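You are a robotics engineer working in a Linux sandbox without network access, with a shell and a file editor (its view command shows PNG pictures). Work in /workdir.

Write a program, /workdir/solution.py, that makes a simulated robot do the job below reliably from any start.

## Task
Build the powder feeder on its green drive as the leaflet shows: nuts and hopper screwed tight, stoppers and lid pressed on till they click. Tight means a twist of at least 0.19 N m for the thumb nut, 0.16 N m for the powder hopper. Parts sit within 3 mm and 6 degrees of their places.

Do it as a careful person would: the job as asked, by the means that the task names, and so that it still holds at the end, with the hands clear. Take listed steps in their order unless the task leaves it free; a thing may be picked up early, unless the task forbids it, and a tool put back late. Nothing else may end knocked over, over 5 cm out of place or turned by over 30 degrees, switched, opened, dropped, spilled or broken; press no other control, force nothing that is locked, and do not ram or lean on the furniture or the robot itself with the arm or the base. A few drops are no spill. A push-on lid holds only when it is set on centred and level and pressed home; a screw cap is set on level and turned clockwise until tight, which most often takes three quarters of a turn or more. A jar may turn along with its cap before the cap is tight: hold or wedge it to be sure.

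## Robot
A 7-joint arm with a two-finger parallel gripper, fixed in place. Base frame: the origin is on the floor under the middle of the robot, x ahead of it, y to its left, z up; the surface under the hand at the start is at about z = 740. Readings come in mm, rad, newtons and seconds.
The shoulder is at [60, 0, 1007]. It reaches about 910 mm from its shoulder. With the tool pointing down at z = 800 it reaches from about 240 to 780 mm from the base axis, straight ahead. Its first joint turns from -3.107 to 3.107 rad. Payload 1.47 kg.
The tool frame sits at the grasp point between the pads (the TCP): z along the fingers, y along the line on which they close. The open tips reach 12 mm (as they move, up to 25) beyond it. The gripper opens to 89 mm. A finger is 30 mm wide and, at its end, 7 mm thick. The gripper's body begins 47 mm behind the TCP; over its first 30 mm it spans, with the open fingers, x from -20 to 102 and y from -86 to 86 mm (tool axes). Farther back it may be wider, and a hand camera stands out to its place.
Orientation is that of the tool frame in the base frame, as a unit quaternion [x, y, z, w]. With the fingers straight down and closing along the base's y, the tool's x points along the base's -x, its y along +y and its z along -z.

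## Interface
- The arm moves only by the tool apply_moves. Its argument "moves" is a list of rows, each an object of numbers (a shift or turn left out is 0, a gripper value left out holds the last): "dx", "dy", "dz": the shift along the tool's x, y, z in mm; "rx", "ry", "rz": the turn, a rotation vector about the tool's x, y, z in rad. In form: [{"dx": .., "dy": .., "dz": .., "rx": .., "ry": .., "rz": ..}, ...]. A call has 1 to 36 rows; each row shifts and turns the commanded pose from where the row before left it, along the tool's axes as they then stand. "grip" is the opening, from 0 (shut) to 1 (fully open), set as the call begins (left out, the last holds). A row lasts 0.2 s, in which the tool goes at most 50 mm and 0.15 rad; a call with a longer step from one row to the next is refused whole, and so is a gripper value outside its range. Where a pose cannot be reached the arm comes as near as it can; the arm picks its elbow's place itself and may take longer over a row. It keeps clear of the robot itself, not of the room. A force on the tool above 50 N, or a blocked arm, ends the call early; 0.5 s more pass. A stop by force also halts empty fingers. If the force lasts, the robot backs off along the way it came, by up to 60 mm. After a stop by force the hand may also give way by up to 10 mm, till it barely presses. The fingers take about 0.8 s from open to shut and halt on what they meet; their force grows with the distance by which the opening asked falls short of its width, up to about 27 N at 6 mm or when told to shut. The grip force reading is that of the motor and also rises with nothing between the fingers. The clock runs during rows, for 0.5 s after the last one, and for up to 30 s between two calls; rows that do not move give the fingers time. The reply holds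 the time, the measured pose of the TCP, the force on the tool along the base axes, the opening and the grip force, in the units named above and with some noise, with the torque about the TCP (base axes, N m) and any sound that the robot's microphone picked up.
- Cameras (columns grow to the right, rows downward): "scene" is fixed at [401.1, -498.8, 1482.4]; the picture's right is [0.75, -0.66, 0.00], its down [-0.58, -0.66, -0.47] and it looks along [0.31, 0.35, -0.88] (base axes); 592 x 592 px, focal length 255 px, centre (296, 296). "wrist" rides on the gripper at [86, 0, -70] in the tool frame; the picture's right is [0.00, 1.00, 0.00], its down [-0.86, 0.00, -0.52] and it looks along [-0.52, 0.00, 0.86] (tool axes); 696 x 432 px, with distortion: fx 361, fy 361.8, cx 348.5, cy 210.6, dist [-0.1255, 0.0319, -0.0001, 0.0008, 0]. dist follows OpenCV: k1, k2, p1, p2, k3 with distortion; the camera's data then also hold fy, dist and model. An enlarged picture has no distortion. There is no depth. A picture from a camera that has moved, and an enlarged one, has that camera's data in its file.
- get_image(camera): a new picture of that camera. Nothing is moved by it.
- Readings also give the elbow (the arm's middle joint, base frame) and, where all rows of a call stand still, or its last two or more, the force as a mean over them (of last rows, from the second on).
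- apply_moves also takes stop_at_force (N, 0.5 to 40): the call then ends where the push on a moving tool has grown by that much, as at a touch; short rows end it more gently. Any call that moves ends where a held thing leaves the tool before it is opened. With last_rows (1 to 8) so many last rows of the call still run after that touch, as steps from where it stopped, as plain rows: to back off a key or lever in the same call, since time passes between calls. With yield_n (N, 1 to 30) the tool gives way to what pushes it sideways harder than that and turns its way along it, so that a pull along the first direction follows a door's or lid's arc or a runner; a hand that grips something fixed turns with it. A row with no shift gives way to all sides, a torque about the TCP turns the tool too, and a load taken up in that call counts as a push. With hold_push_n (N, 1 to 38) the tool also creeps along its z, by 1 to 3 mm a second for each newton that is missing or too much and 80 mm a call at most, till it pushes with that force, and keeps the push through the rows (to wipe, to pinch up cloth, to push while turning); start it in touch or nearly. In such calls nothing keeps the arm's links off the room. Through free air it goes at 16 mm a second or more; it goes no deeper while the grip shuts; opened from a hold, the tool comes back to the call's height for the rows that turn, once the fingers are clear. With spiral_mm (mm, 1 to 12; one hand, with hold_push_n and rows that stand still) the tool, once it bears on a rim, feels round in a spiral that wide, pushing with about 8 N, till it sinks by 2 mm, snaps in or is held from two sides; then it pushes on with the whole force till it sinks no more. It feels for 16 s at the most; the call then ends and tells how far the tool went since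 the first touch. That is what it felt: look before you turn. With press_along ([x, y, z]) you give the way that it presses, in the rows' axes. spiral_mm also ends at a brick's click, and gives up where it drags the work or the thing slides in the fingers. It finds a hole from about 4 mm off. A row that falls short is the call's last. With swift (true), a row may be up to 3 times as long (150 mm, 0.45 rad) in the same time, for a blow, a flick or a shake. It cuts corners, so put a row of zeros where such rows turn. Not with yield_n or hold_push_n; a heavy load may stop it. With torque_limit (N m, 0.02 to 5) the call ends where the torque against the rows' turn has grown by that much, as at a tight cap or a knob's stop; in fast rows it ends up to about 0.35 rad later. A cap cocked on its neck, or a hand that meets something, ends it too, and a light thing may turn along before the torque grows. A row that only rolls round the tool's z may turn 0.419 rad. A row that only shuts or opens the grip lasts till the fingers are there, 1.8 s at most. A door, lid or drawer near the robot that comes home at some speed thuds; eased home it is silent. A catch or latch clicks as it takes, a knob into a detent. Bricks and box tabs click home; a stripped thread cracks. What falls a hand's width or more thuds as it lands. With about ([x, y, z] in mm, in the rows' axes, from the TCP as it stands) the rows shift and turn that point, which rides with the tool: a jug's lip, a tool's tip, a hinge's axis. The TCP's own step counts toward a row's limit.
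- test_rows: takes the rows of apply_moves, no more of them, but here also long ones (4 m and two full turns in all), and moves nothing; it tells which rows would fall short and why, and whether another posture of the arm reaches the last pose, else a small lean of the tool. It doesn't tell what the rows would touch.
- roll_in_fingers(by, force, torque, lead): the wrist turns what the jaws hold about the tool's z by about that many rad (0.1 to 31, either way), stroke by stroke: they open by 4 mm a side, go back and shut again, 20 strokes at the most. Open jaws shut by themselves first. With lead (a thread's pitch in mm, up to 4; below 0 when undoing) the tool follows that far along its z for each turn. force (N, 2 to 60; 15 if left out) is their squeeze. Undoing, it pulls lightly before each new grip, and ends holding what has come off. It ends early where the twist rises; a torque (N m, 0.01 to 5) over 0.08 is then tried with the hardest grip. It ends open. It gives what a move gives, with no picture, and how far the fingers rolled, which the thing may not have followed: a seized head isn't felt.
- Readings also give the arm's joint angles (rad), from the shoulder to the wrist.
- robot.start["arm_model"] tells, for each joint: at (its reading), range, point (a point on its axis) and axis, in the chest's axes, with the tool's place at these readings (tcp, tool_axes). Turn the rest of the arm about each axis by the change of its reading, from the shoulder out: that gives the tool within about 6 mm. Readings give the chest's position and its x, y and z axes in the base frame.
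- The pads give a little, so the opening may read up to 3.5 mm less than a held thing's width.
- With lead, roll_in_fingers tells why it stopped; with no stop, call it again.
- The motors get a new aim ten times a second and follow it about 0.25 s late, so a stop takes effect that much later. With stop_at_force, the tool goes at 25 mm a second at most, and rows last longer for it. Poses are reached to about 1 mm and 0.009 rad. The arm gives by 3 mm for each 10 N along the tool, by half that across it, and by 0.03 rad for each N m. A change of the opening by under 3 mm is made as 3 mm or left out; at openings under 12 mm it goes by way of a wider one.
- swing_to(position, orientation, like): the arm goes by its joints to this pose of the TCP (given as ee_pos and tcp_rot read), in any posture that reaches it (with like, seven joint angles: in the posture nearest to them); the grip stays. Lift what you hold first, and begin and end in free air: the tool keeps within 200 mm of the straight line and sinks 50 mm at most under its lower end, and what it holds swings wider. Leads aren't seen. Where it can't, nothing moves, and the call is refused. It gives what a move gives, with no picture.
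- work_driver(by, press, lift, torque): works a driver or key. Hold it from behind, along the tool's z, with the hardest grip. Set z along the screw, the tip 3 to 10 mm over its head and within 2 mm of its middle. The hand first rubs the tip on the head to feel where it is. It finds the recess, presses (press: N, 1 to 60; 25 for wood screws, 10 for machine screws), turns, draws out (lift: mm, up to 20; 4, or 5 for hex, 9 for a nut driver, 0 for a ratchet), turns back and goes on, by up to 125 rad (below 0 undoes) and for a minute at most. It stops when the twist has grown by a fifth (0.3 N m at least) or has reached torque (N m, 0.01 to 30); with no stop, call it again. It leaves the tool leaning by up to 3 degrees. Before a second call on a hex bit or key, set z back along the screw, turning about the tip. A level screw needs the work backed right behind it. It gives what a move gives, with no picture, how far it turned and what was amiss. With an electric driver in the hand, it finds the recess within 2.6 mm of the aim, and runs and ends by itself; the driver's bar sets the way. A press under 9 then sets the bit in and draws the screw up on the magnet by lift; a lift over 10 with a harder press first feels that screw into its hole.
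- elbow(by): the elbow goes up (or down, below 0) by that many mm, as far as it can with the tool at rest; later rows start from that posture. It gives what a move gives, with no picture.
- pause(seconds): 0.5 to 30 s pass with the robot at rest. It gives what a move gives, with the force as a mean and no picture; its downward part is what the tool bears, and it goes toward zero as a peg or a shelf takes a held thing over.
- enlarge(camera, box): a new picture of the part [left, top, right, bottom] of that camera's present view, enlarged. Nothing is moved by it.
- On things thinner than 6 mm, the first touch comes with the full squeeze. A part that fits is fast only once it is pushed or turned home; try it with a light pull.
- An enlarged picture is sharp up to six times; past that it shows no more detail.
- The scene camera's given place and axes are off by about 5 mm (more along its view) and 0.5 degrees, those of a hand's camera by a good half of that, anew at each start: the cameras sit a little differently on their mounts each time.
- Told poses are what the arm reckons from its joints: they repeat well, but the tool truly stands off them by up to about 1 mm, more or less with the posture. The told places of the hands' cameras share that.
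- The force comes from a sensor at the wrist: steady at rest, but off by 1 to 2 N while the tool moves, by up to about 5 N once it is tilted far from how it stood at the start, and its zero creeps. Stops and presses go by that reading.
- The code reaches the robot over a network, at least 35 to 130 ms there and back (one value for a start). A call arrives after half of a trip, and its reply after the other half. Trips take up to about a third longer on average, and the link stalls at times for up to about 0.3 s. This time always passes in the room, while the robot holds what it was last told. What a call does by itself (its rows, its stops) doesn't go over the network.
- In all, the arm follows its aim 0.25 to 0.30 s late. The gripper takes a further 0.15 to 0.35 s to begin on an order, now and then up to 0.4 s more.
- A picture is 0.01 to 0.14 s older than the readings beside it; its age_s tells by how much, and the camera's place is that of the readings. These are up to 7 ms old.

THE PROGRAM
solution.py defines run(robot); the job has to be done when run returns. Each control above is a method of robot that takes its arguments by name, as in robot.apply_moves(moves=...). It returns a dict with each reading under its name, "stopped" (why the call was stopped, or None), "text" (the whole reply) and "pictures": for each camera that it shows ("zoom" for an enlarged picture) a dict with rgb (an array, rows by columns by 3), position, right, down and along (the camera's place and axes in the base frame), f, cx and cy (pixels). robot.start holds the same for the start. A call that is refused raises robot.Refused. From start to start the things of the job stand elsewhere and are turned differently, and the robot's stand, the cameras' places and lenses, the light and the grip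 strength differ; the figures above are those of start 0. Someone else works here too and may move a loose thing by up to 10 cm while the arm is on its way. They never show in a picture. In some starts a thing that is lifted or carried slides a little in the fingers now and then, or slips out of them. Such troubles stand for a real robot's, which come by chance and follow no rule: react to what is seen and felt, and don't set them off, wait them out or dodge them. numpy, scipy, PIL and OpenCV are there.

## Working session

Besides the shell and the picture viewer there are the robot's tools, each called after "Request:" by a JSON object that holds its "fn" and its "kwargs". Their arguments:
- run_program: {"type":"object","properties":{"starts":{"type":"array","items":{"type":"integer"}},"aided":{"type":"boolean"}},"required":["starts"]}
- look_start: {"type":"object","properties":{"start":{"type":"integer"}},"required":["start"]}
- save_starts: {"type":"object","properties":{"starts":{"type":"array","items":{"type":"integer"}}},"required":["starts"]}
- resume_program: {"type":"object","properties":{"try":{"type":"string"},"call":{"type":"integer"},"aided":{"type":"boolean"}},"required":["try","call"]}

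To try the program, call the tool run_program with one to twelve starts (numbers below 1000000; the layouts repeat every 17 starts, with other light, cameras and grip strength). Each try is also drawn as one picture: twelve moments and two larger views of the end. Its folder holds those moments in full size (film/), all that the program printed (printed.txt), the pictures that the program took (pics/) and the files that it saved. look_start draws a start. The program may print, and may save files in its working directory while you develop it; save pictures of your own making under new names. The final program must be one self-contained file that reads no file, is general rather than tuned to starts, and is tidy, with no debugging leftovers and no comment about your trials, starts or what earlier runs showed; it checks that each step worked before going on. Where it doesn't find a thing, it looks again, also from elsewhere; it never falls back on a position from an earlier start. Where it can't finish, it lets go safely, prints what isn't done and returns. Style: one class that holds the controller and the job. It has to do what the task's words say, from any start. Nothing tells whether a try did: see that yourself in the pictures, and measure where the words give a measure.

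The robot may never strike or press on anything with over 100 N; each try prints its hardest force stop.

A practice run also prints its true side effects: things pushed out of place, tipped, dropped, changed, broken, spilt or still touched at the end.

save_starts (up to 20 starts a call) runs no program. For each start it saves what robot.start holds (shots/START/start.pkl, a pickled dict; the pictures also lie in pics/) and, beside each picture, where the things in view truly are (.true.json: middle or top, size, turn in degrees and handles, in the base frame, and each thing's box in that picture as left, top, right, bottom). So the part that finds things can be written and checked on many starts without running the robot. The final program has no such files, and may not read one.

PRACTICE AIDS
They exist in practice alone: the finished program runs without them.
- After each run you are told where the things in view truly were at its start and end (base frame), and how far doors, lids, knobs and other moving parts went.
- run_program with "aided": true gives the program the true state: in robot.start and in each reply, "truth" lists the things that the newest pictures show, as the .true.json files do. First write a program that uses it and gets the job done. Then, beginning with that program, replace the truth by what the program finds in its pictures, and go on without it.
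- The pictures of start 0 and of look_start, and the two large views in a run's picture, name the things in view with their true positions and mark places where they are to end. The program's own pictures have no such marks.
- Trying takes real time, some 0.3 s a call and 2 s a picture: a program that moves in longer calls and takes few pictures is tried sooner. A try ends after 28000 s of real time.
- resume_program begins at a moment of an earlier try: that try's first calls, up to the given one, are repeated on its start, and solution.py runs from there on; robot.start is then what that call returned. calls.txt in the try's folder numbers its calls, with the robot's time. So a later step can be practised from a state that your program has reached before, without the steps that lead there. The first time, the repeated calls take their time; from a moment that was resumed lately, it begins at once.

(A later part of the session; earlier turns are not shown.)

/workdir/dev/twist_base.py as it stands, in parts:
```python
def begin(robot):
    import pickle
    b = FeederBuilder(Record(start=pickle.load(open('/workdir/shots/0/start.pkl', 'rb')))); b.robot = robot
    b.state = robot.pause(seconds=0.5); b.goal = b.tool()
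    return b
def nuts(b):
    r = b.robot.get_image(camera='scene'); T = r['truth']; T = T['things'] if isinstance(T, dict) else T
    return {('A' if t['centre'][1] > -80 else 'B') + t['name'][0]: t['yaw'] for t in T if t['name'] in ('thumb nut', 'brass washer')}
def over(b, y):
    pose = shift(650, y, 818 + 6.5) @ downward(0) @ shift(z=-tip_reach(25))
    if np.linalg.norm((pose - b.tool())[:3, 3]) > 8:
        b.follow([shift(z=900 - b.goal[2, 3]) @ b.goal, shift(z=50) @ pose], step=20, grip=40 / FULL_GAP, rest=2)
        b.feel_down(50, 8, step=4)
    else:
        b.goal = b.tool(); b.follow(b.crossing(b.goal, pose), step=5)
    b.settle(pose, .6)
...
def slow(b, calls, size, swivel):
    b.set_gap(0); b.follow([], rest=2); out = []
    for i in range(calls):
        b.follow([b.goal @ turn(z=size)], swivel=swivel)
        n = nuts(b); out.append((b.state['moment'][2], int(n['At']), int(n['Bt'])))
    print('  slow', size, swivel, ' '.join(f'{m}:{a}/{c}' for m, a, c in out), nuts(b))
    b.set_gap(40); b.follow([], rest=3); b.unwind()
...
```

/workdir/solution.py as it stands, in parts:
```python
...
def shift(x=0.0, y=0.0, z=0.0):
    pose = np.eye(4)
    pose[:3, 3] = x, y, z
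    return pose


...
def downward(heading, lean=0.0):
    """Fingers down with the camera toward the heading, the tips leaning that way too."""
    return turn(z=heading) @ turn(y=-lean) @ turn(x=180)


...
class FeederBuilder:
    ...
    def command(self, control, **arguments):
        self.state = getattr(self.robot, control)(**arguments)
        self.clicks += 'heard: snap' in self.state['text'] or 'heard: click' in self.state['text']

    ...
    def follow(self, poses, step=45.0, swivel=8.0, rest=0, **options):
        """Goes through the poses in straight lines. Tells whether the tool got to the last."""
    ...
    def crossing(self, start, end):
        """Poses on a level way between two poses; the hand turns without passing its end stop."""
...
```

View /workdir/pics/a.png

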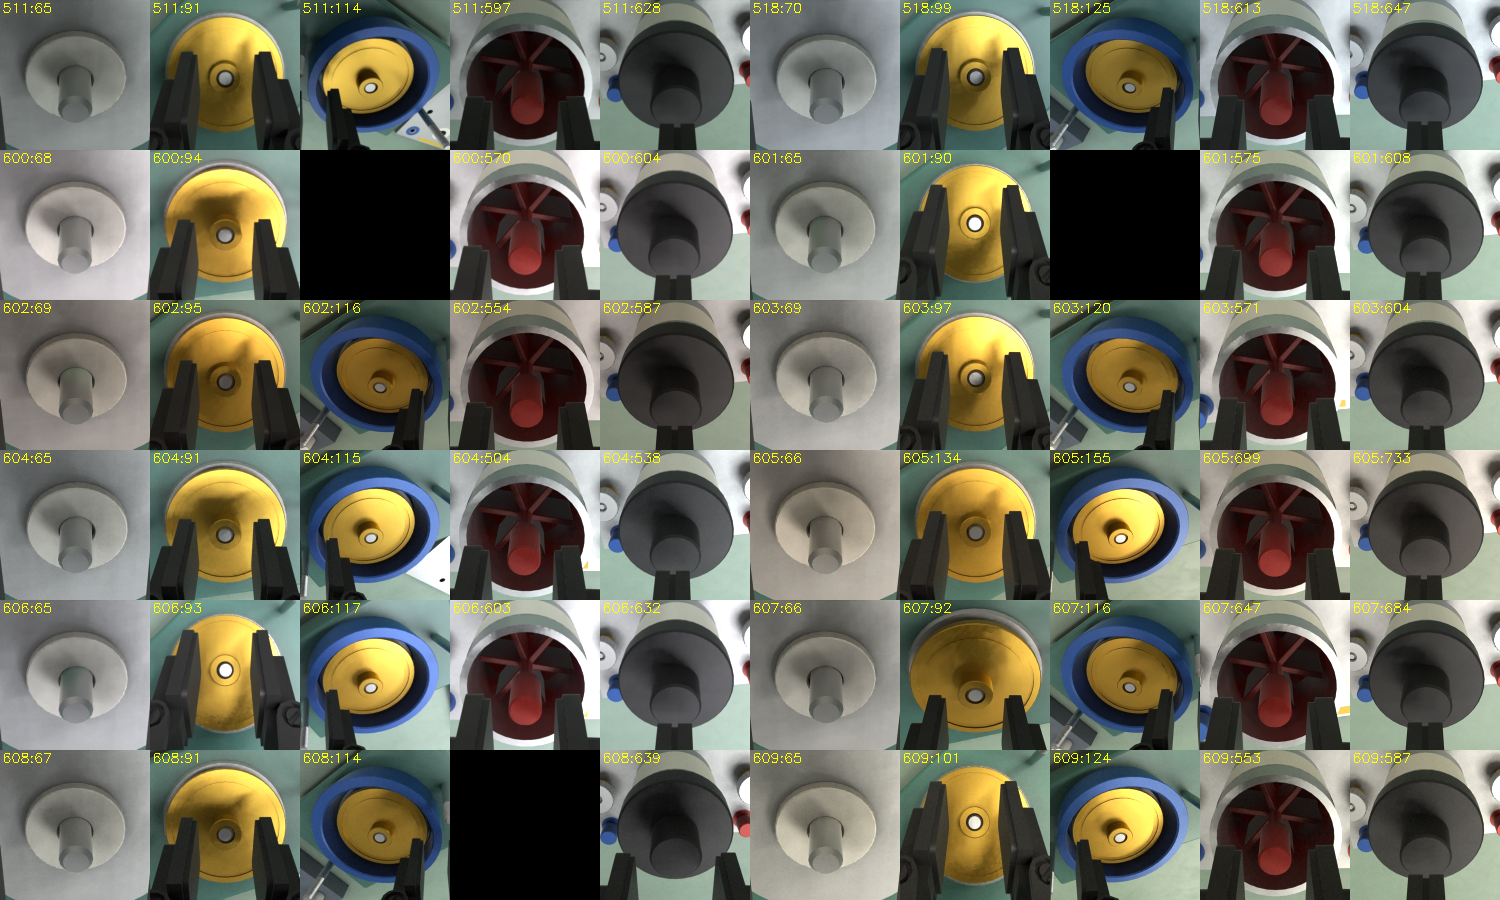

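```bash
cd /workdir/runs/053_start608; ls; cat printed.txt; ls pics | tail -40; tail -90 calls.txt | cut -c1-200
```

```text
calls.txt
film
film.png
pics
printed.txt
solution.py
Looking again: the stirrer does not seem to sit right.
The feeder is built.
525_zoom.json
525_zoom.png
532_zoom.json
532_zoom.png
535_zoom.json
535_zoom.png
540_zoom.json
540_zoom.png
545_zoom.json
545_zoom.png
551_zoom.json
551_zoom.png
585_zoom.json
585_zoom.png
587_zoom.json
587_zoom.png
593_zoom.json
593_zoom.png
596_zoom.json
596_zoom.png
608_zoom.json
608_zoom.png
613_zoom.json
613_zoom.png
615_zoom.json
615_zoom.png
617_zoom.json
617_zoom.png
619_zoom.json
619_zoom.png
621_zoom.json
621_zoom.png
627_zoom.json
627_zoom.png
630_zoom.json
630_zoom.png
639_zoom.json
639_zoom.png
652_zoom.json
652_zoom.png
517 1328.8 s apply_moves
518 1329.8 s apply_moves
519 1330.8 s apply_moves
520 1331.8 s apply_moves
521 1332.8 s apply_moves
522 1333.8 s apply_moves
523 1334.8 s apply_moves
524 1335.8 s apply_moves
525 1336.8 s apply_moves
526 1337.8 s apply_moves
527 1338.9 s apply_moves
528 1339.9 s apply_moves
529 1340.9 s apply_moves
530 1341.9 s apply_moves
531 1342.9 s apply_moves
532 1344.7 s apply_moves
533 1345.7 s apply_moves
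534 1347.3 s apply_moves
535 1349.2 s apply_moves
536 1351.6 s apply_moves
537 1351.7 s enlarge
538 1353.7 s apply_moves
539 1353.7 s enlarge
540 1356.5 s apply_moves
541 1357.9 s apply_moves
542 1359.1 s apply_moves
543 1361.9 s apply_moves
544 1363.9 s apply_moves
545 1364.0 s enlarge
546 1366.6 s apply_moves
547 1372.0 s apply_moves
548 1372.0 s enlarge
549 1373.8 s apply_moves
550 1374.8 s apply_moves
551 1375.8 s apply_moves
552 1376.8 s apply_moves
553 1384.6 s apply_moves
554 1392.4 s apply_moves
555 1396.8 s apply_moves
556 1398.2 s apply_moves
557 1400.4 s apply_moves
558 1402.4 s apply_moves
559 1402.5 s enlarge
560 1404.9 s apply_moves
561 1406.3 s apply_moves
562 1408.6 s apply_moves
563 1410.4 s apply_moves
564 1410.5 s enlarge
565 1412.7 s apply_moves
566 1412.8 s enlarge
567 1414.9 s apply_moves
568 1414.9 s enlarge
569 1434.1 s apply_moves
570 1434.1 s enlarge
571 1436.5 s apply_moves
572 1436.5 s enlarge
573 1439.2 s apply_moves
574 1440.6 s apply_moves
575 1441.8 s apply_moves
576 1444.6 s apply_moves
577 1446.4 s apply_moves
578 1446.5 s enlarge
579 1448.5 s apply_moves
580 1456.3 s apply_moves
581 1456.3 s enlarge
582 1457.8 s apply_moves
583 1459.0 s apply_moves
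584 1460.3 s apply_moves
585 1461.3 s apply_moves
586 1468.7 s apply_moves
587 1470.5 s apply_moves
588 1472.5 s apply_moves
589 1472.6 s enlarge
590 1474.5 s apply_moves
591 1475.9 s apply_moves
592 1477.1 s apply_moves
593 1478.3 s apply_moves
594 1480.6 s apply_moves
595 1482.8 s apply_moves
596 1484.2 s apply_moves
597 1485.6 s apply_moves
598 1487.0 s apply_moves
599 1488.5 s apply_moves
600 1489.9 s apply_moves
601 1492.3 s apply_moves
602 1492.3 s enlarge
603 1494.3 s apply_moves
604 1495.7 s apply_moves
605 1498.3 s apply_moves
606 1500.3 s apply_moves
```

```bash
cd /workdir; cat /tmp/pv2.py; ls runs/053_start600/pics | grep png | head -40 | tr '\n' ' '; echo;  ls runs/053_start601/pics | grep png | head -40 | tr '\n' ' '; echo; ls runs/053_start608/pics | grep png | tr '\n' ' '
```

```text
import sys, cv2, numpy as np, glob
ims=[]
for a in sys.argv[1:]:
    s_,n=a.split(':'); f=glob.glob(f'/workdir/runs/052_start{s_}/pics/{int(n):03d}_*.png')[0]
    im=cv2.imread(f); s=min(300/im.shape[0],400/im.shape[1]); im=cv2.resize(im,None,fx=s,fy=s,interpolation=cv2.INTER_AREA)
    c=np.zeros((304,404,3),np.uint8); c[:im.shape[0],:im.shape[1]]=im; cv2.putText(c,a,(4,20),0,.7,(0,255,255),2); ims.append(c)
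while len(ims)%4: ims.append(ims[0]*0)
cv2.imwrite('/workdir/pics/a.png',np.vstack([np.hstack(ims[i:i+4]) for i in range(0,len(ims),4)]))
000_scene.png 000_wrist.png 004_wrist.png 006_wrist.png 009_wrist.png 011_wrist.png 013_wrist.png 016_wrist.png 018_wrist.png 021_wrist.png 024_zoom.png 026_zoom.png 029_zoom.png 031_zoom.png 034_zoom.png 036_zoom.png 039_zoom.png 041_zoom.png 047_zoom.png 049_zoom.png 055_zoom.png 059_zoom.png 068_zoom.png 073_zoom.png 075_zoom.png 082_zoom.png 086_zoom.png 094_zoom.png 098_zoom.png 101_zoom.png 108_zoom.png 111_zoom.png 117_zoom.png 120_zoom.png 123_zoom.png 129_zoom.png 133_zoom.png 141_zoom.png 145_zoom.png 148_zoom.png 
000_scene.png 000_wrist.png 004_wrist.png 006_wrist.png 009_wrist.png 011_wrist.png 013_wrist.png 016_wrist.png 018_wrist.png 021_wrist.png 024_zoom.png 026_zoom.png 029_zoom.png 031_zoom.png 034_zoom.png 036_zoom.png 039_zoom.png 041_zoom.png 045_zoom.png 048_zoom.png 054_zoom.png 058_zoom.png 065_zoom.png 070_zoom.png 072_zoom.png 079_zoom.png 083_zoom.png 090_zoom.png 094_zoom.png 097_zoom.png 104_zoom.png 107_zoom.png 116_zoom.png 121_zoom.png 123_zoom.png 130_zoom.png 133_zoom.png 141_zoom.png 145_zoom.png 147_zoom.png 
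000_scene.png 000_wrist.png 004_wrist.png 006_wrist.png 009_wrist.png 011_wrist.png 013_wrist.png 016_wrist.png 018_wrist.png 021_wrist.png 024_zoom.png 026_zoom.png 029_zoom.png 031_zoom.png 034_zoom.png 036_zoom.png 039_zoom.png 041_zoom.png 047_zoom.png 049_zoom.png 055_zoom.png 059_zoom.png 067_zoom.png 072_zoom.png 074_zoom.png 081_zoom.png 085_zoom.png 091_zoom.png 095_zoom.png 098_zoom.png 105_zoom.png 108_zoom.png 114_zoom.png 117_zoom.png 120_zoom.png 126_zoom.png 130_zoom.png 139_zoom.png 142_zoom.png 144_zoom.png 150_zoom.png 153_zoom.png 162_zoom.png 167_zoom.png 169_zoom.png 175_zoom.png 179_zoom.png 188_zoom.png 192_zoom.png 194_zoom.png 200_zoom.png 203_zoom.png 208_zoom.png 214_zoom.png 220_zoom.png 228_zoom.png 231_zoom.png 233_zoom.png 238_zoom.png 242_zoom.png 250_zoom.png 256_zoom.png 263_zoom.png 270_zoom.png 275_zoom.png 280_zoom.png 286_zoom.png 418_zoom.png 420_zoom.png 423_zoom.png 425_zoom.png 431_zoom.png 434_zoom.png 440_zoom.png 443_zoom.png 445_zoom.png 450_zoom.png 453_zoom.png 460_zoom.png 462_zoom.png 464_zoom.png 469_zoom.png 472_zoom.png 476_zoom.png 481_zoom.png 491_zoom.png 494_zoom.png 496_zoom.png 501_zoom.png 504_zoom.png 512_zoom.png 520_zoom.png 523_zoom.png 525_zoom.png 532_zoom.png 535_zoom.png 540_zoom.png 545_zoom.png 551_zoom.png 585_zoom.png 587_zoom.png 593_zoom.png 596_zoom.png 608_zoom.png 613_zoom.png 615_zoom.png 617_zoom.png 619_zoom.png 621_zoom.png 627_zoom.png 630_zoom.png 639_zoom.png 652_zoom.png 
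```

```bash
cd /workdir; sed -i 's/052_start/053_start/' /tmp/pv2.py; python3 /tmp/pv2.py 600:117 601:116 608:596 608:608 608:613 608:615 608:617 608:619 608:621 608:630 608:639 608:652 608:418 608:420 608:286 608:280
```

```text
(no output)
```

View /workdir/pics/a.png

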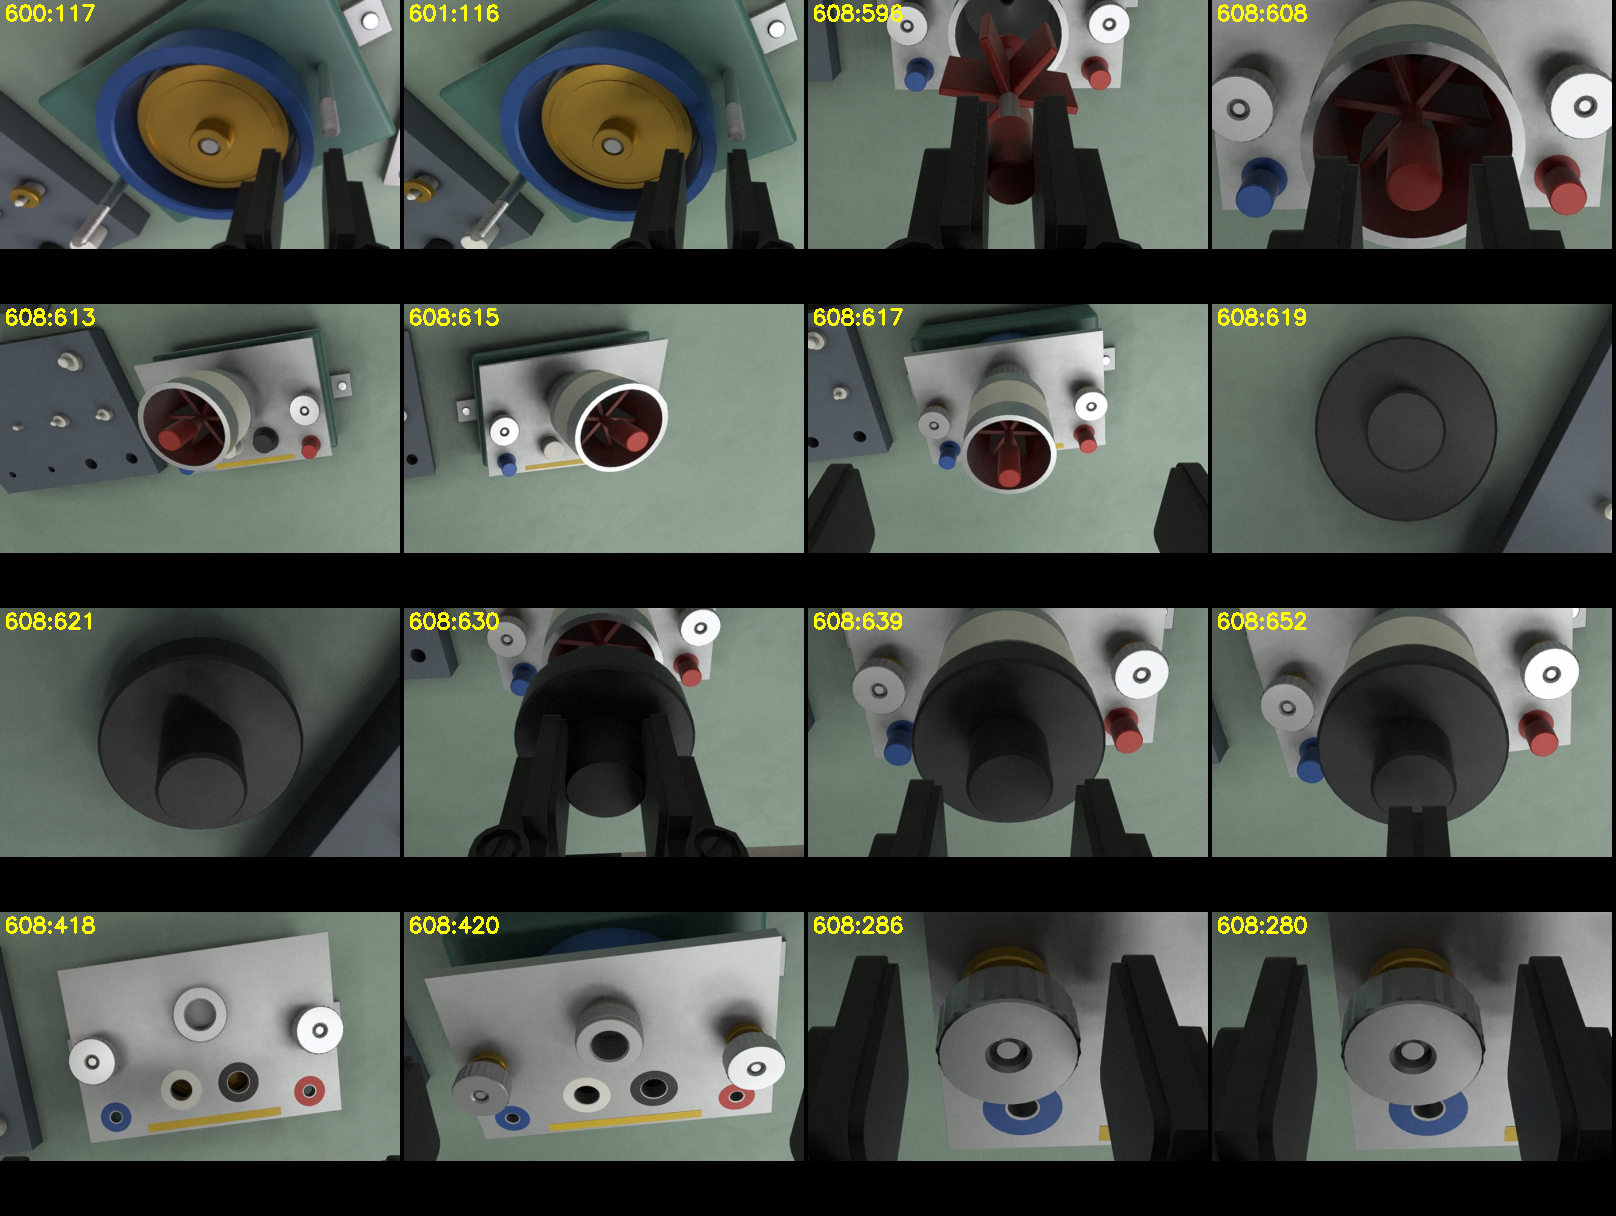

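```bash
cd /workdir; cat dev/twist_base.py; grep -n "def tighten" -A95 solution.py; grep -n "def run_down" -A50 solution.py
```

```text
def begin(robot):
    import pickle
    b = FeederBuilder(Record(start=pickle.load(open('/workdir/shots/0/start.pkl', 'rb')))); b.robot = robot
    b.state = robot.pause(seconds=0.5); b.goal = b.tool()
    return b
def nuts(b):
    r = b.robot.get_image(camera='scene'); T = r['truth']; T = T['things'] if isinstance(T, dict) else T
    return {('A' if t['centre'][1] > -80 else 'B') + t['name'][0]: t['yaw'] for t in T if t['name'] in ('thumb nut', 'brass washer')}
def over(b, y):
    pose = shift(650, y, 818 + 6.5) @ downward(0) @ shift(z=-tip_reach(25))
    if np.linalg.norm((pose - b.tool())[:3, 3]) > 8:
        b.follow([shift(z=900 - b.goal[2, 3]) @ b.goal, shift(z=50) @ pose], step=20, grip=40 / FULL_GAP, rest=2)
        b.feel_down(50, 8, step=4)
    else:
        b.goal = b.tool(); b.follow(b.crossing(b.goal, pose), step=5)
    b.settle(pose, .6)
def static(b, steps=12, size=0.5, limit=0.23):
    b.set_gap(0); b.follow([], rest=3); out = []
    for i in range(steps):
        b.follow([b.goal @ turn(z=size)], rest=2, swivel=0.4)
        out.append(round(b.state['moment'][2], 3))
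        if abs(out[-1]) > limit: break
    held = []
    for i in range(6):
        b.command('pause', seconds=0.5); held.append(b.state['moment'][2])
    print('  static', out, 'held', held, 'F', b.state['wrist_force'], nuts(b))
    b.set_gap(40); b.follow([], rest=3)
def roll(b, by=5, torque=0.25, force=15, lead=1.0):
    t = b.state['time']
    b.command('roll_in_fingers', by=by, force=force, torque=torque, lead=lead)
    print('  roll', b.state['fingers rolled'], b.state['strokes'], 'rose' in b.state['text'], round(b.state['time'] - t), 's', nuts(b))
    b.unwind()
A, B = -19.0, -141.0
def slow(b, calls, size, swivel):
    b.set_gap(0); b.follow([], rest=2); out = []
    for i in range(calls):
        b.follow([b.goal @ turn(z=size)], swivel=swivel)
        n = nuts(b); out.append((b.state['moment'][2], int(n['At']), int(n['Bt'])))
    print('  slow', size, swivel, ' '.join(f'{m}:{a}/{c}' for m, a, c in out), nuts(b))
    b.set_gap(40); b.follow([], rest=3); b.unwind()
def hop(b):
    r = b.robot.get_image(camera='scene'); T = r['truth']; T = T['things'] if isinstance(T, dict) else T
    return next((t['yaw'] for t in T if t['name'] == 'powder hopper'), None)
def over_hopper(b):
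    pose = shift(666, -80, 816 + 71) @ downward(0) @ shift(z=-tip_reach(54))
    b.goal = b.tool(); b.follow(b.crossing(b.goal, pose), step=5); b.settle(pose, .6)
1754:    def tighten(self, thing, needed, stride):
1755-        """Twists a snug part on slowly, by strides in degrees, till it stands more than the needed twist.
1756-
1757-        A quick roll meets more drag than the part holds at rest, so the twist is read between strides.
1758-        """
1759-        for _ in range(4):
1760-            self.straddle(thing)
1761-            zero, twists = self.state['moment'][2], np.zeros(0)
1762-            self.set_gap(0)
1763-            while len(twists) < 36 and (twists > FIRM_TWIST).sum() < 2:
1764-                self.follow([self.goal @ turn(z=stride)], swivel=0.4)
1765-                twists = np.append(twists, self.state['moment'][2] - zero)
1766-            self.set_gap(thing.kind.holds[0].width + 14)
1767-            self.unwind()
1768-            if (twists[-12:] > 1.2 * needed).sum() >= 2:
1769-                self.let_be(thing)
1770-                return
1771-        raise RuntimeError(f'the {thing.kind.name} does not get tight')
1772-
1773-    # ------------------------------------------------------------ the job
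1774-
1775-    def build_chamber(self):
1776-        drive = self.drive.pose
1777-        self.fit(THRUST_WASHER, drive @ shift(z=PLATTER_TOP), entry=20)
1778-        self.fit(DISC, drive @ shift(z=PLATTER_TOP + THRUST_WASHER.height), entry=16)
1779-        self.fit(RING, drive, entry=14)
1780-        self.fit(COVER, drive @ shift(NECK_X, 0, RING.height), entry=28)
1781-
1782-    def bolt_cover(self):
1783-        """One nut tightened alone would lever the cover up, so both are run down first and tightened by turns."""
1784-        seats = [self.drive.pose @ shift(0, y, RING.height + COVER_THICKNESS) for y in (STUD_Y, -STUD_Y)]
1785-        for seat in seats:
1786-            self.fit(BRASS_WASHER, seat, entry=20)
1787-        seats, nuts = [seat @ shift(z=BRASS_WASHER.height) for seat in seats], []
1788-        for seat, short in zip(seats, (0.8, 0.0)):
1789-            nuts.append(self.fit(NUT, seat, entry=10, rest=6.4))
1790-            self.run_down(nuts[-1], seat, lead=1.0, short=short)
1791-        self.run_down(nuts[0], seats[0], lead=1.0)
1792-        for nut in nuts + nuts[:1]:
1793-            self.tighten(nut, NUT_TWIST, stride=4.0)
1794-        cover = self.things[1]
1795-        planned = cover.pose
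1796-        if not self.measure(cover) or np.linalg.norm((cover.pose - planned)[:3, 3]) > 2.5:
1797-            cover.pose = planned
1798-        cover.pose[2, 3] = planned[2, 3]
1799-
1800-    def plug_cover(self):
1801-        cover = self.things[1].pose
1802-        for colour, hole in SHOE_HOLES.items():
1803-            self.fit(SHOES[colour], cover @ shift(*hole, COVER_THICKNESS - 19), entry=19)
1804-        for colour, hole in STOPPER_HOLES.items():
1805-            seat = cover @ shift(*hole, 0.5)
1806-            self.press_home(self.fit(STOPPERS[colour], seat, entry=8, rest=1.8), seat)
1807-
1808-    def mount_hopper(self):
1809-        seat = self.things[1].pose @ shift(z=COVER_THICKNESS + 2)
1810-        hopper = self.fit(HOPPER, seat, entry=12, rest=3.3)
1811-        self.run_down(hopper, seat, lead=2.0)
1812-        self.tighten(hopper, HOPPER_TWIST, stride=0.6)
1813-        self.fit(STIRRER, seat @ shift(z=14), entry=84)
1814-        self.press_home(self.fit(LID, seat @ shift(z=88), entry=29, rest=1.3), seat @ shift(z=88))
1815-
1816-    def run(self):
1817-        stages = [('finding the kit', self.survey),
1818-                  ('thrust washer, disc, ring and cover', self.build_chamber),
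1819-                  ('brass washers and thumb nuts', self.bolt_cover),
1820-                  ('shoes and stoppers', self.plug_cover),
1821-                  ('hopper, stirrer and lid', self.mount_hopper)]
1822-        try:
1823-            while stages:
1824-                stages[0][1]()
1825-                stages.pop(0)
1826-            print('The feeder is built.')
1827-        except (RuntimeError, LookupError, ValueError, self.robot.Refused) as reason:
1828-            print(f'Stopped: {reason}. Not done: ' + '; '.join(name for name, _ in stages) + '.')
1829-        with suppress(LookupError, self.robot.Refused):
1830-            self.free_hand()
1831-            self.travel(HOME, FULL_GAP)
1832-
1833-
1834-def run(robot):
1835-    FeederBuilder(robot).run()
1737:    def run_down(self, thing, seat, lead, short=0.0):
1738-        """Rolls a part down its thread till it is snug, or about that much short of its seat."""
1739-        kind, snug = thing.kind, False
1740-        for _ in range(9):
1741-            height = self.left_to_go(thing, seat)
1742-            if height < 1.2 and (snug or short):
1743-                self.let_be(thing)
1744-                return
1745-            if snug:
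1746-                raise RuntimeError(f'the {kind.name} jams on its thread')
1747-            angle = float(min(2 * np.pi * max(height - short, 0) / lead + (0 if short else 5), 30))
1748-            self.command('roll_in_fingers', by=angle, force=15, torque=0.1 if short else 0.25, lead=lead)
1749-            snug = 'rose to the torque' in self.state['text'] or height < 0.3
1750-            thing.pose = seat @ shift(z=max(height - self.state['fingers rolled'] * lead / (2 * np.pi), 0))
1751-            self.unwind()
1752-        raise RuntimeError(f'the {kind.name} does not go down its thread')
1753-
1754-    def tighten(self, thing, needed, stride):
1755-        """Twists a snug part on slowly, by strides in degrees, till it stands more than the needed twist.
1756-
1757-        A quick roll meets more drag than the part holds at rest, so the twist is read between strides.
1758-        """
1759-        for _ in range(4):
1760-            self.straddle(thing)
1761-            zero, twists = self.state['moment'][2], np.zeros(0)
1762-            self.set_gap(0)
1763-            while len(twists) < 36 and (twists > FIRM_TWIST).sum() < 2:
1764-                self.follow([self.goal @ turn(z=stride)], swivel=0.4)
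1765-                twists = np.append(twists, self.state['moment'][2] - zero)
1766-            self.set_gap(thing.kind.holds[0].width + 14)
1767-            self.unwind()
1768-            if (twists[-12:] > 1.2 * needed).sum() >= 2:
1769-                self.let_be(thing)
1770-                return
1771-        raise RuntimeError(f'the {thing.kind.name} does not get tight')
1772-
1773-    # ------------------------------------------------------------ the job
1774-
1775-    def build_chamber(self):
1776-        drive = self.drive.pose
1777-        self.fit(THRUST_WASHER, drive @ shift(z=PLATTER_TOP), entry=20)
1778-        self.fit(DISC, drive @ shift(z=PLATTER_TOP + THRUST_WASHER.height), entry=16)
1779-        self.fit(RING, drive, entry=14)
1780-        self.fit(COVER, drive @ shift(NECK_X, 0, RING.height), entry=28)
1781-
1782-    def bolt_cover(self):
1783-        """One nut tightened alone would lever the cover up, so both are run down first and tightened by turns."""
1784-        seats = [self.drive.pose @ shift(0, y, RING.height + COVER_THICKNESS) for y in (STUD_Y, -STUD_Y)]
1785-        for seat in seats:
1786-            self.fit(BRASS_WASHER, seat, entry=20)
1787-        seats, nuts = [seat @ shift(z=BRASS_WASHER.height) for seat in seats], []
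```

```bash
cd /workdir; sed -n 225,420p runs/053_start608/calls.txt | awk '{printf "%s:%s:%s ", $1,$2,substr($4,1,4)}'; echo; tail -30 runs/051_start510/solution.py; cat runs/051_start510/printed.txt | tail -60
```

```text
225:600.4:appl 226:601.4:appl 227:602.6:appl 228:602.7:enla 229:668.3:roll 230:671.3:appl 231:672.4:appl 232:673.4:appl 233:674.6:appl 234:674.7:enla 235:691.3:roll 236:693.1:appl 237:693.9:appl 238:694.9:appl 239:695.0:enla 240:696.4:appl 241:698.4:appl 242:700.2:appl 243:701.3:appl 244:701.3:enla 245:716.9:roll 246:717.9:appl 247:718.7:appl 248:719.7:appl 249:719.7:enla 250:721.2:appl 251:722.6:appl 252:724.4:appl 253:725.4:appl 254:727.4:appl 255:730.0:appl 256:732.6:appl 257:735.3:appl 258:737.9:appl 259:740.5:appl 260:743.1:appl 261:745.7:appl 262:748.3:appl 263:751.0:appl 264:753.6:appl 265:756.2:appl 266:758.8:appl 267:761.4:appl 268:764.0:appl 269:766.6:appl 270:769.3:appl 271:772.0:appl 272:774.6:appl 273:777.2:appl 274:779.8:appl 275:782.4:appl 276:785.0:appl 277:787.6:appl 278:790.2:appl 279:792.9:appl 280:795.5:appl 281:798.1:appl 282:800.7:appl 283:803.3:appl 284:805.9:appl 285:808.5:appl 286:811.1:appl 287:813.8:appl 288:816.4:appl 289:819.0:appl 290:821.6:appl 291:823.4:appl 292:826.0:appl 293:827.2:appl 294:829.3:appl 295:831.1:appl 296:832.1:appl 297:834.1:appl 298:836.7:appl 299:839.4:appl 300:842.0:appl 301:844.6:appl 302:847.2:appl 303:849.8:appl 304:852.4:appl 305:855.0:appl 306:857.6:appl 307:860.3:appl 308:862.9:appl 309:865.5:appl 310:868.1:appl 311:870.7:appl 312:873.4:appl 313:876.0:appl 314:878.6:appl 315:882.0:appl 316:884.6:appl 317:887.2:appl 318:889.8:appl 319:892.5:appl 320:895.1:appl 321:897.7:appl 322:900.3:appl 323:902.9:appl 324:906.4:appl 325:909.0:appl 326:910.8:appl 327:913.1:appl 328:914.4:appl 329:916.4:appl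 330:918.2:appl 331:919.2:appl 332:920.4:appl 333:922.5:appl 334:925.1:appl 335:927.7:appl 336:930.3:appl 337:932.9:appl 338:935.5:appl 339:938.1:appl 340:940.7:appl 341:943.3:appl 342:946.0:appl 343:948.6:appl 344:951.2:appl 345:953.8:appl 346:956.4:appl 347:959.0:appl 348:961.6:appl 349:964.3:appl 350:966.9:appl 351:969.5:appl 352:972.1:appl 353:974.8:appl 354:977.4:appl 355:980.0:appl 356:982.6:appl 357:985.2:appl 358:987.8:appl 359:990.4:appl 360:993.0:appl 361:995.7:appl 362:998.3:appl 363:1000.9:appl 364:1003.5:appl 365:1006.1:appl 366:1008.7:appl 367:1011.3:appl 368:1014.0:appl 369:1016.6:appl 370:1018.4:appl 371:1021.0:appl 372:1022.2:appl 373:1024.5:appl 374:1026.3:appl 375:1026.3:enla 376:1028.6:appl 377:1028.6:enla 378:1031.2:appl 379:1033.8:appl 380:1033.9:enla 381:1036.1:appl 382:1036.1:enla 383:1038.3:appl 384:1039.5:appl 385:1041.7:appl 386:1043.7:appl 387:1043.8:enla 388:1045.8:appl 389:1050.7:appl 390:1050.8:enla 391:1052.3:appl 392:1053.6:appl 393:1059.2:appl 394:1061.4:appl 395:1063.4:appl 396:1063.5:enla 397:1065.5:appl 398:1067.7:appl 399:1067.8:enla 400:1071.8:appl 401:1071.8:enla 402:1075.7:appl 403:1076.9:appl 404:1079.1:appl 405:1081.1:appl 406:1081.1:enla 407:1083.1:appl 408:1087.4:appl 409:1087.5:enla 410:1089.1:appl 411:1090.1:appl 412:1096.1:appl 413:1097.9:appl 414:1099.7:appl 415:1099.8:enla 416:1103.0:appl 417:1103.1:enla 418:1105.2:appl 419:1105.3:enla 420:1107.3:appl 
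    print('  static', out, 'held', held, 'F', b.state['wrist_force'], nuts(b))
    b.set_gap(40); b.follow([], rest=3)
def roll(b, by=5, torque=0.25, force=15, lead=1.0):
    t = b.state['time']
    b.command('roll_in_fingers', by=by, force=force, torque=torque, lead=lead)
    print('  roll', b.state['fingers rolled'], b.state['strokes'], 'rose' in b.state['text'], round(b.state['time'] - t), 's', nuts(b))
    b.unwind()
A, B = -19.0, -141.0
def slow(b, calls, size, swivel):
    b.set_gap(0); b.follow([], rest=2); out = []
    for i in range(calls):
        b.follow([b.goal @ turn(z=size)], swivel=swivel)
        n = nuts(b); out.append((b.state['moment'][2], int(n['At']), int(n['Bt'])))
    print('  slow', size, swivel, ' '.join(f'{m}:{a}/{c}' for m, a, c in out), nuts(b))
    b.set_gap(40); b.follow([], rest=3); b.unwind()
def hop(b):
    r = b.robot.get_image(camera='scene'); T = r['truth']; T = T['things'] if isinstance(T, dict) else T
    return next((t['yaw'] for t in T if t['name'] == 'powder hopper'), None)
def over_hopper(b):
    pose = shift(666, -80, 816 + 71) @ downward(0) @ shift(z=-tip_reach(54))
    b.goal = b.tool(); b.follow(b.crossing(b.goal, pose), step=5); b.settle(pose, .6)
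def run(robot):
    b = begin(robot); b.follow([shift(z=930 - b.goal[2, 3]) @ b.goal], step=15); b.follow(b.crossing(b.goal, shift(650, -80, 930) @ downward(0)), step=20)
    print('before', nuts(b))
    for y in (A, B):
        over(b, y); z = []
        for _ in range(8): b.command('pause', seconds=0.5); z.append(b.state['moment'][2])
        print('zero', np.mean(z).round(3), np.std(z).round(3))
        slow(b, 16, 2.0, 0.4)
    print('after', nuts(b))
before {'Bb': 33.0, 'Ab': 40.0, 'At': -38.0, 'Bt': -36.0}
zero -0.009 0.003
  slow 2.0 0.4 0.22:-38/-36 0.22:-38/-36 0.21:-39/-36 0.17:-39/-36 0.18:-39/-36 0.17:-39/-36 0.16:-39/-36 0.11:-39/-36 0.06:-39/-36 0.01:-39/-36 0.1:-39/-36 0.17:-39/-36 0.2:-39/-36 0.28:-40/-36 0.28:-40/-36 0.28:-41/-36 {'Bb': 33.0, 'Ab': 38.0, 'At': -41.0, 'Bt': -36.0}
zero -0.01 0.0
  slow 2.0 0.4 0.27:-41/-37 0.17:-41/-37 0.15:-41/-37 0.18:-41/-38 0.18:-41/-38 0.15:-41/-38 0.13:-41/-38 0.11:-41/-38 0.08:-41/-38 0.04:-41/-38 0.16:-41/-38 0.2:-41/-38 0.2:-41/-38 0.33:-41/-39 0.28:-41/-40 0.25:-41/-40 {'Bb': 30.0, 'Ab': 38.0, 'At': -41.0, 'Bt': -40.0}
after {'Bb': 30.0, 'Ab': 38.0, 'At': -41.0, 'Bt': -40.0}
```

```bash
cd /workdir
python3 - <<'E'
src=open('dev/final_053.py').read()+open('dev/twist_base.py').read()+'''
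def tops(b):
    r = b.robot.get_image(camera='scene'); T = r['truth']; T = T['things'] if isinstance(T, dict) else T
    for t in T:
        if t['name'] in ('thumb nut', 'brass washer') or 'cover' in t['name']: print('   ', {k: v for k, v in t.items() if k not in ('box',)})
def run(robot):
    b = begin(robot); b.follow([shift(z=930 - b.goal[2, 3]) @ b.goal], step=15); b.follow(b.crossing(b.goal, shift(650, -80, 930) @ downward(0)), step=20)
    print('before', nuts(b)); tops(b)
    for y in (A, B):
        over(b, y); z = []
        for _ in range(8): b.command('pause', seconds=0.5); z.append(b.state['moment'][2])
        print('zero', np.mean(z).round(3), np.std(z).round(3))
        slow(b, 32, 2.0, 0.4)
    print('after', nuts(b)); tops(b)
'''
open('solution.py','w').write(src)
E
grep -n "FIRM_TWIST\|NUT_TWIST" dev/final_053.py
```

```text
184:NUT_TWIST, HOPPER_TWIST, FIRM_TWIST = 0.19, 0.16, 0.3
1763:            while len(twists) < 36 and (twists > FIRM_TWIST).sum() < 2:
1793:            self.tighten(nut, NUT_TWIST, stride=4.0)
```

Request:
{"fn": "resume_program", "kwargs": {"try": "053_start608", "call": 377, "aided": true}}

```text
start 608: the program ran to its end; ended at 1187 s after 170 calls; force stops 0; side effects: none; picture: runs/054_start608/film.png
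truly, at the start (base frame, mm): metering disc middle [730.0, -390.0, 748.0], turned 106.0 degrees; chamber ring middle [769.0, -165.0, 753.0], turned 58.0 degrees; chamber cover middle [526.0, -187.0, 752.0], turned -95.0 degrees; brass washer middle [660.0, 80.0, 771.0], turned 90.0 degrees; spreader shoe middle [608.0, 80.0, 760.0], turned 90.0 degrees; suction shoe middle [608.0, 130.0, 760.0], turned 90.0 degrees; stirrer middle [785.0, 120.0, 795.0], turned 90.0 degrees; thumb nut middle [698.0, 159.0, 770.0], turned 97.0 degrees; thumb nut middle [661.0, 231.0, 770.0], turned 96.0 degrees; gas stopper middle [608.0, 180.0, 768.0], turned 90.0 degrees; outlet stopper middle [608.0, 230.0, 768.0], turned 90.0 degrees; powder hopper middle [570.0, -330.0, 788.0], turned -119.0 degrees; hopper lid middle [654.0, 298.0, 757.0], turned 90.0 degrees
truly, at the end (base frame, mm): chamber ring middle [651.0, -80.0, 793.0], turned 68.0 degrees; chamber cover middle [651.0, -80.0, 818.0], turned -90.0 degrees; brass washer middle [650.0, -141.0, 816.0], turned 64.0 degrees; brass washer middle [650.0, -19.0, 816.0], turned 73.0 degrees; suction shoe middle [608.0, 130.0, 760.0], turned 90.0 degrees; stirrer middle [785.0, 120.0, 795.0], turned 90.0 degrees; thumb nut middle [650.0, -19.0, 826.0], turned 123.0 degrees; thumb nut middle [650.0, -141.0, 826.0], turned -76.0 degrees; gas stopper middle [608.0, 180.0, 768.0], turned 90.0 degrees; powder hopper middle [570.0, -330.0, 788.0], turned -119.0 degrees; hopper lid middle [654.0, 298.0, 757.0], turned 90.0 degrees; feeder leaflet middle [963.0, -164.0, 873.0], turned -89.0 degrees; knurled nut middle [664.0, -511.0, 766.0], turned 90.0 degrees; brass bush middle [616.0, -511.0, 764.0], turned 90.0 degrees; locating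 pin middle [570.0, -511.0, 763.0], turned 90.0 degrees; knurled nut middle [664.0, -557.0, 766.0], turned 90.0 degrees
6.0}
    {'name': 'chamber cover', 'centre': [651.0, -80.0, 818.0], 'size': [152.0, 102.0, 24.0], 'yaw': -90.0, 'tilt': 0, 'foot_top_z': [806.0, 830.0]}
    {'name': 'brass washer', 'centre': [651.0, -141.0, 816.0], 'size': [18.0, 17.0, 4.0], 'yaw': 64.0, 'tilt': 0, 'foot_top_z': [814.0, 818.0]}
    {'name': 'brass washer', 'centre': [650.0, -19.0, 816.0], 'size': [18.0, 17.0, 4.0], 'yaw': 73.0, 'tilt': 0, 'foot_top_z': [814.0, 818.0]}
    {'name': 'thumb nut', 'centre': [650.0, -19.0, 827.0], 'size': [25.0, 25.0, 17.0], 'yaw': 136.0, 'tilt': 0, 'foot_top_z': [818.0, 835.0]}
    {'name': 'thumb nut', 'centre': [650.0, -141.0, 826.0], 'size': [25.0, 25.0, 17.0], 'yaw': -76.0, 'tilt': 0, 'foot_top_z': [818.0, 835.0]}
zero -0.008 0.004
  slow 2.0 0.4 0.26:136/-76 0.31:135/-76 0.28:135/-76 0.26:134/-76 0.28:133/-76 0.27:133/-76 0.18:132/-76 0.14:132/-76 0.17:132/-76 0.15:131/-76 0.13:131/-76 0.13:131/-76 0.11:131/-76 0.0:131/-76 0.02:131/-76 0.09:131/-76 0.16:131/-76 0.23:130/-76 0.17:130/-76 0.24:129/-76 0.21:128/-76 0.28:127/-76 0.16:126/-76 0.22:125/-76 0.23:125/-76 0.23:125/-76 0.19:124/-76 0.12:124/-76 0.19:123/-76 0.16:123/-76 0.08:123/-76 0.13:123/-76 {'Bb': 64.0, 'Ab': 73.0, 'At': 123.0, 'Bt': -76.0}
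zero 0.004 0.005
  slow 2.0 0.4 0.12:123/-76 0.18:123/-76 0.36:123/-76 0.25:123/-76 0.24:123/-76 0.26:123/-76 0.14:123/-76 0.11:123/-76 0.16:123/-76 0.17:123/-76 0.08:123/-76 0.12:123/-76 0.07:123/-76 0.06:123/-76 0.11:123/-76 0.21:123/-76 0.25:123/-76 0.27:123/-76 0.2:123/-76 0.2:123/-76 0.13:123/-76 0.18:123/-76 0.19:123/-76 0.11:123/-76 0.14:123/-76 0.09:123/-76 0.02:123/-76 -0.04:123/-76 -0.07:123/-76 -0.04:123/-76 0.2:123/-76 0.25:123/-76 {'Bb': 64.0, 'Ab': 73.0, 'At': 123.0, 'Bt': -76.0}
after {'Bb': 64.0, 'Ab': 73.0, 'At': 123.0, 'Bt': -76.0}
    {'name': 'chamber cover', 'centre': [651.0, -80.0, 818.0], 'size': [152.0, 102.0, 24.0], 'yaw': -90.0, 'tilt': 0, 'foot_top_z': [806.0, 830.0]}
    {'name': 'brass washer', 'centre': [650.0, -141.0, 816.0], 'size': [18.0, 17.0, 4.0], 'yaw': 64.0, 'tilt': 0, 'foot_top_z': [814.0, 818.0]}
    {'name': 'brass washer', 'centre': [650.0, -19.0, 816.0], 'size': [18.0, 17.0, 4.0], 'yaw': 73.0, 'tilt': 0, 'foot_top_z': [814.0, 818.0]}
    {'name': 'thumb nut', 'centre': [650.0, -19.0, 826.0], 'size': [25.0, 25.0, 17.0], 'yaw': 123.0, 'tilt': 0, 'foot_top_z': [818.0, 835.0]}
    {'name': 'thumb nut', 'centre': [650.0, -141.0, 826.0], 'size': [25.0, 25.0, 17.0], 'yaw': -76.0, 'tilt': 0, 'foot_top_z': [818.0, 835.0]}
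```

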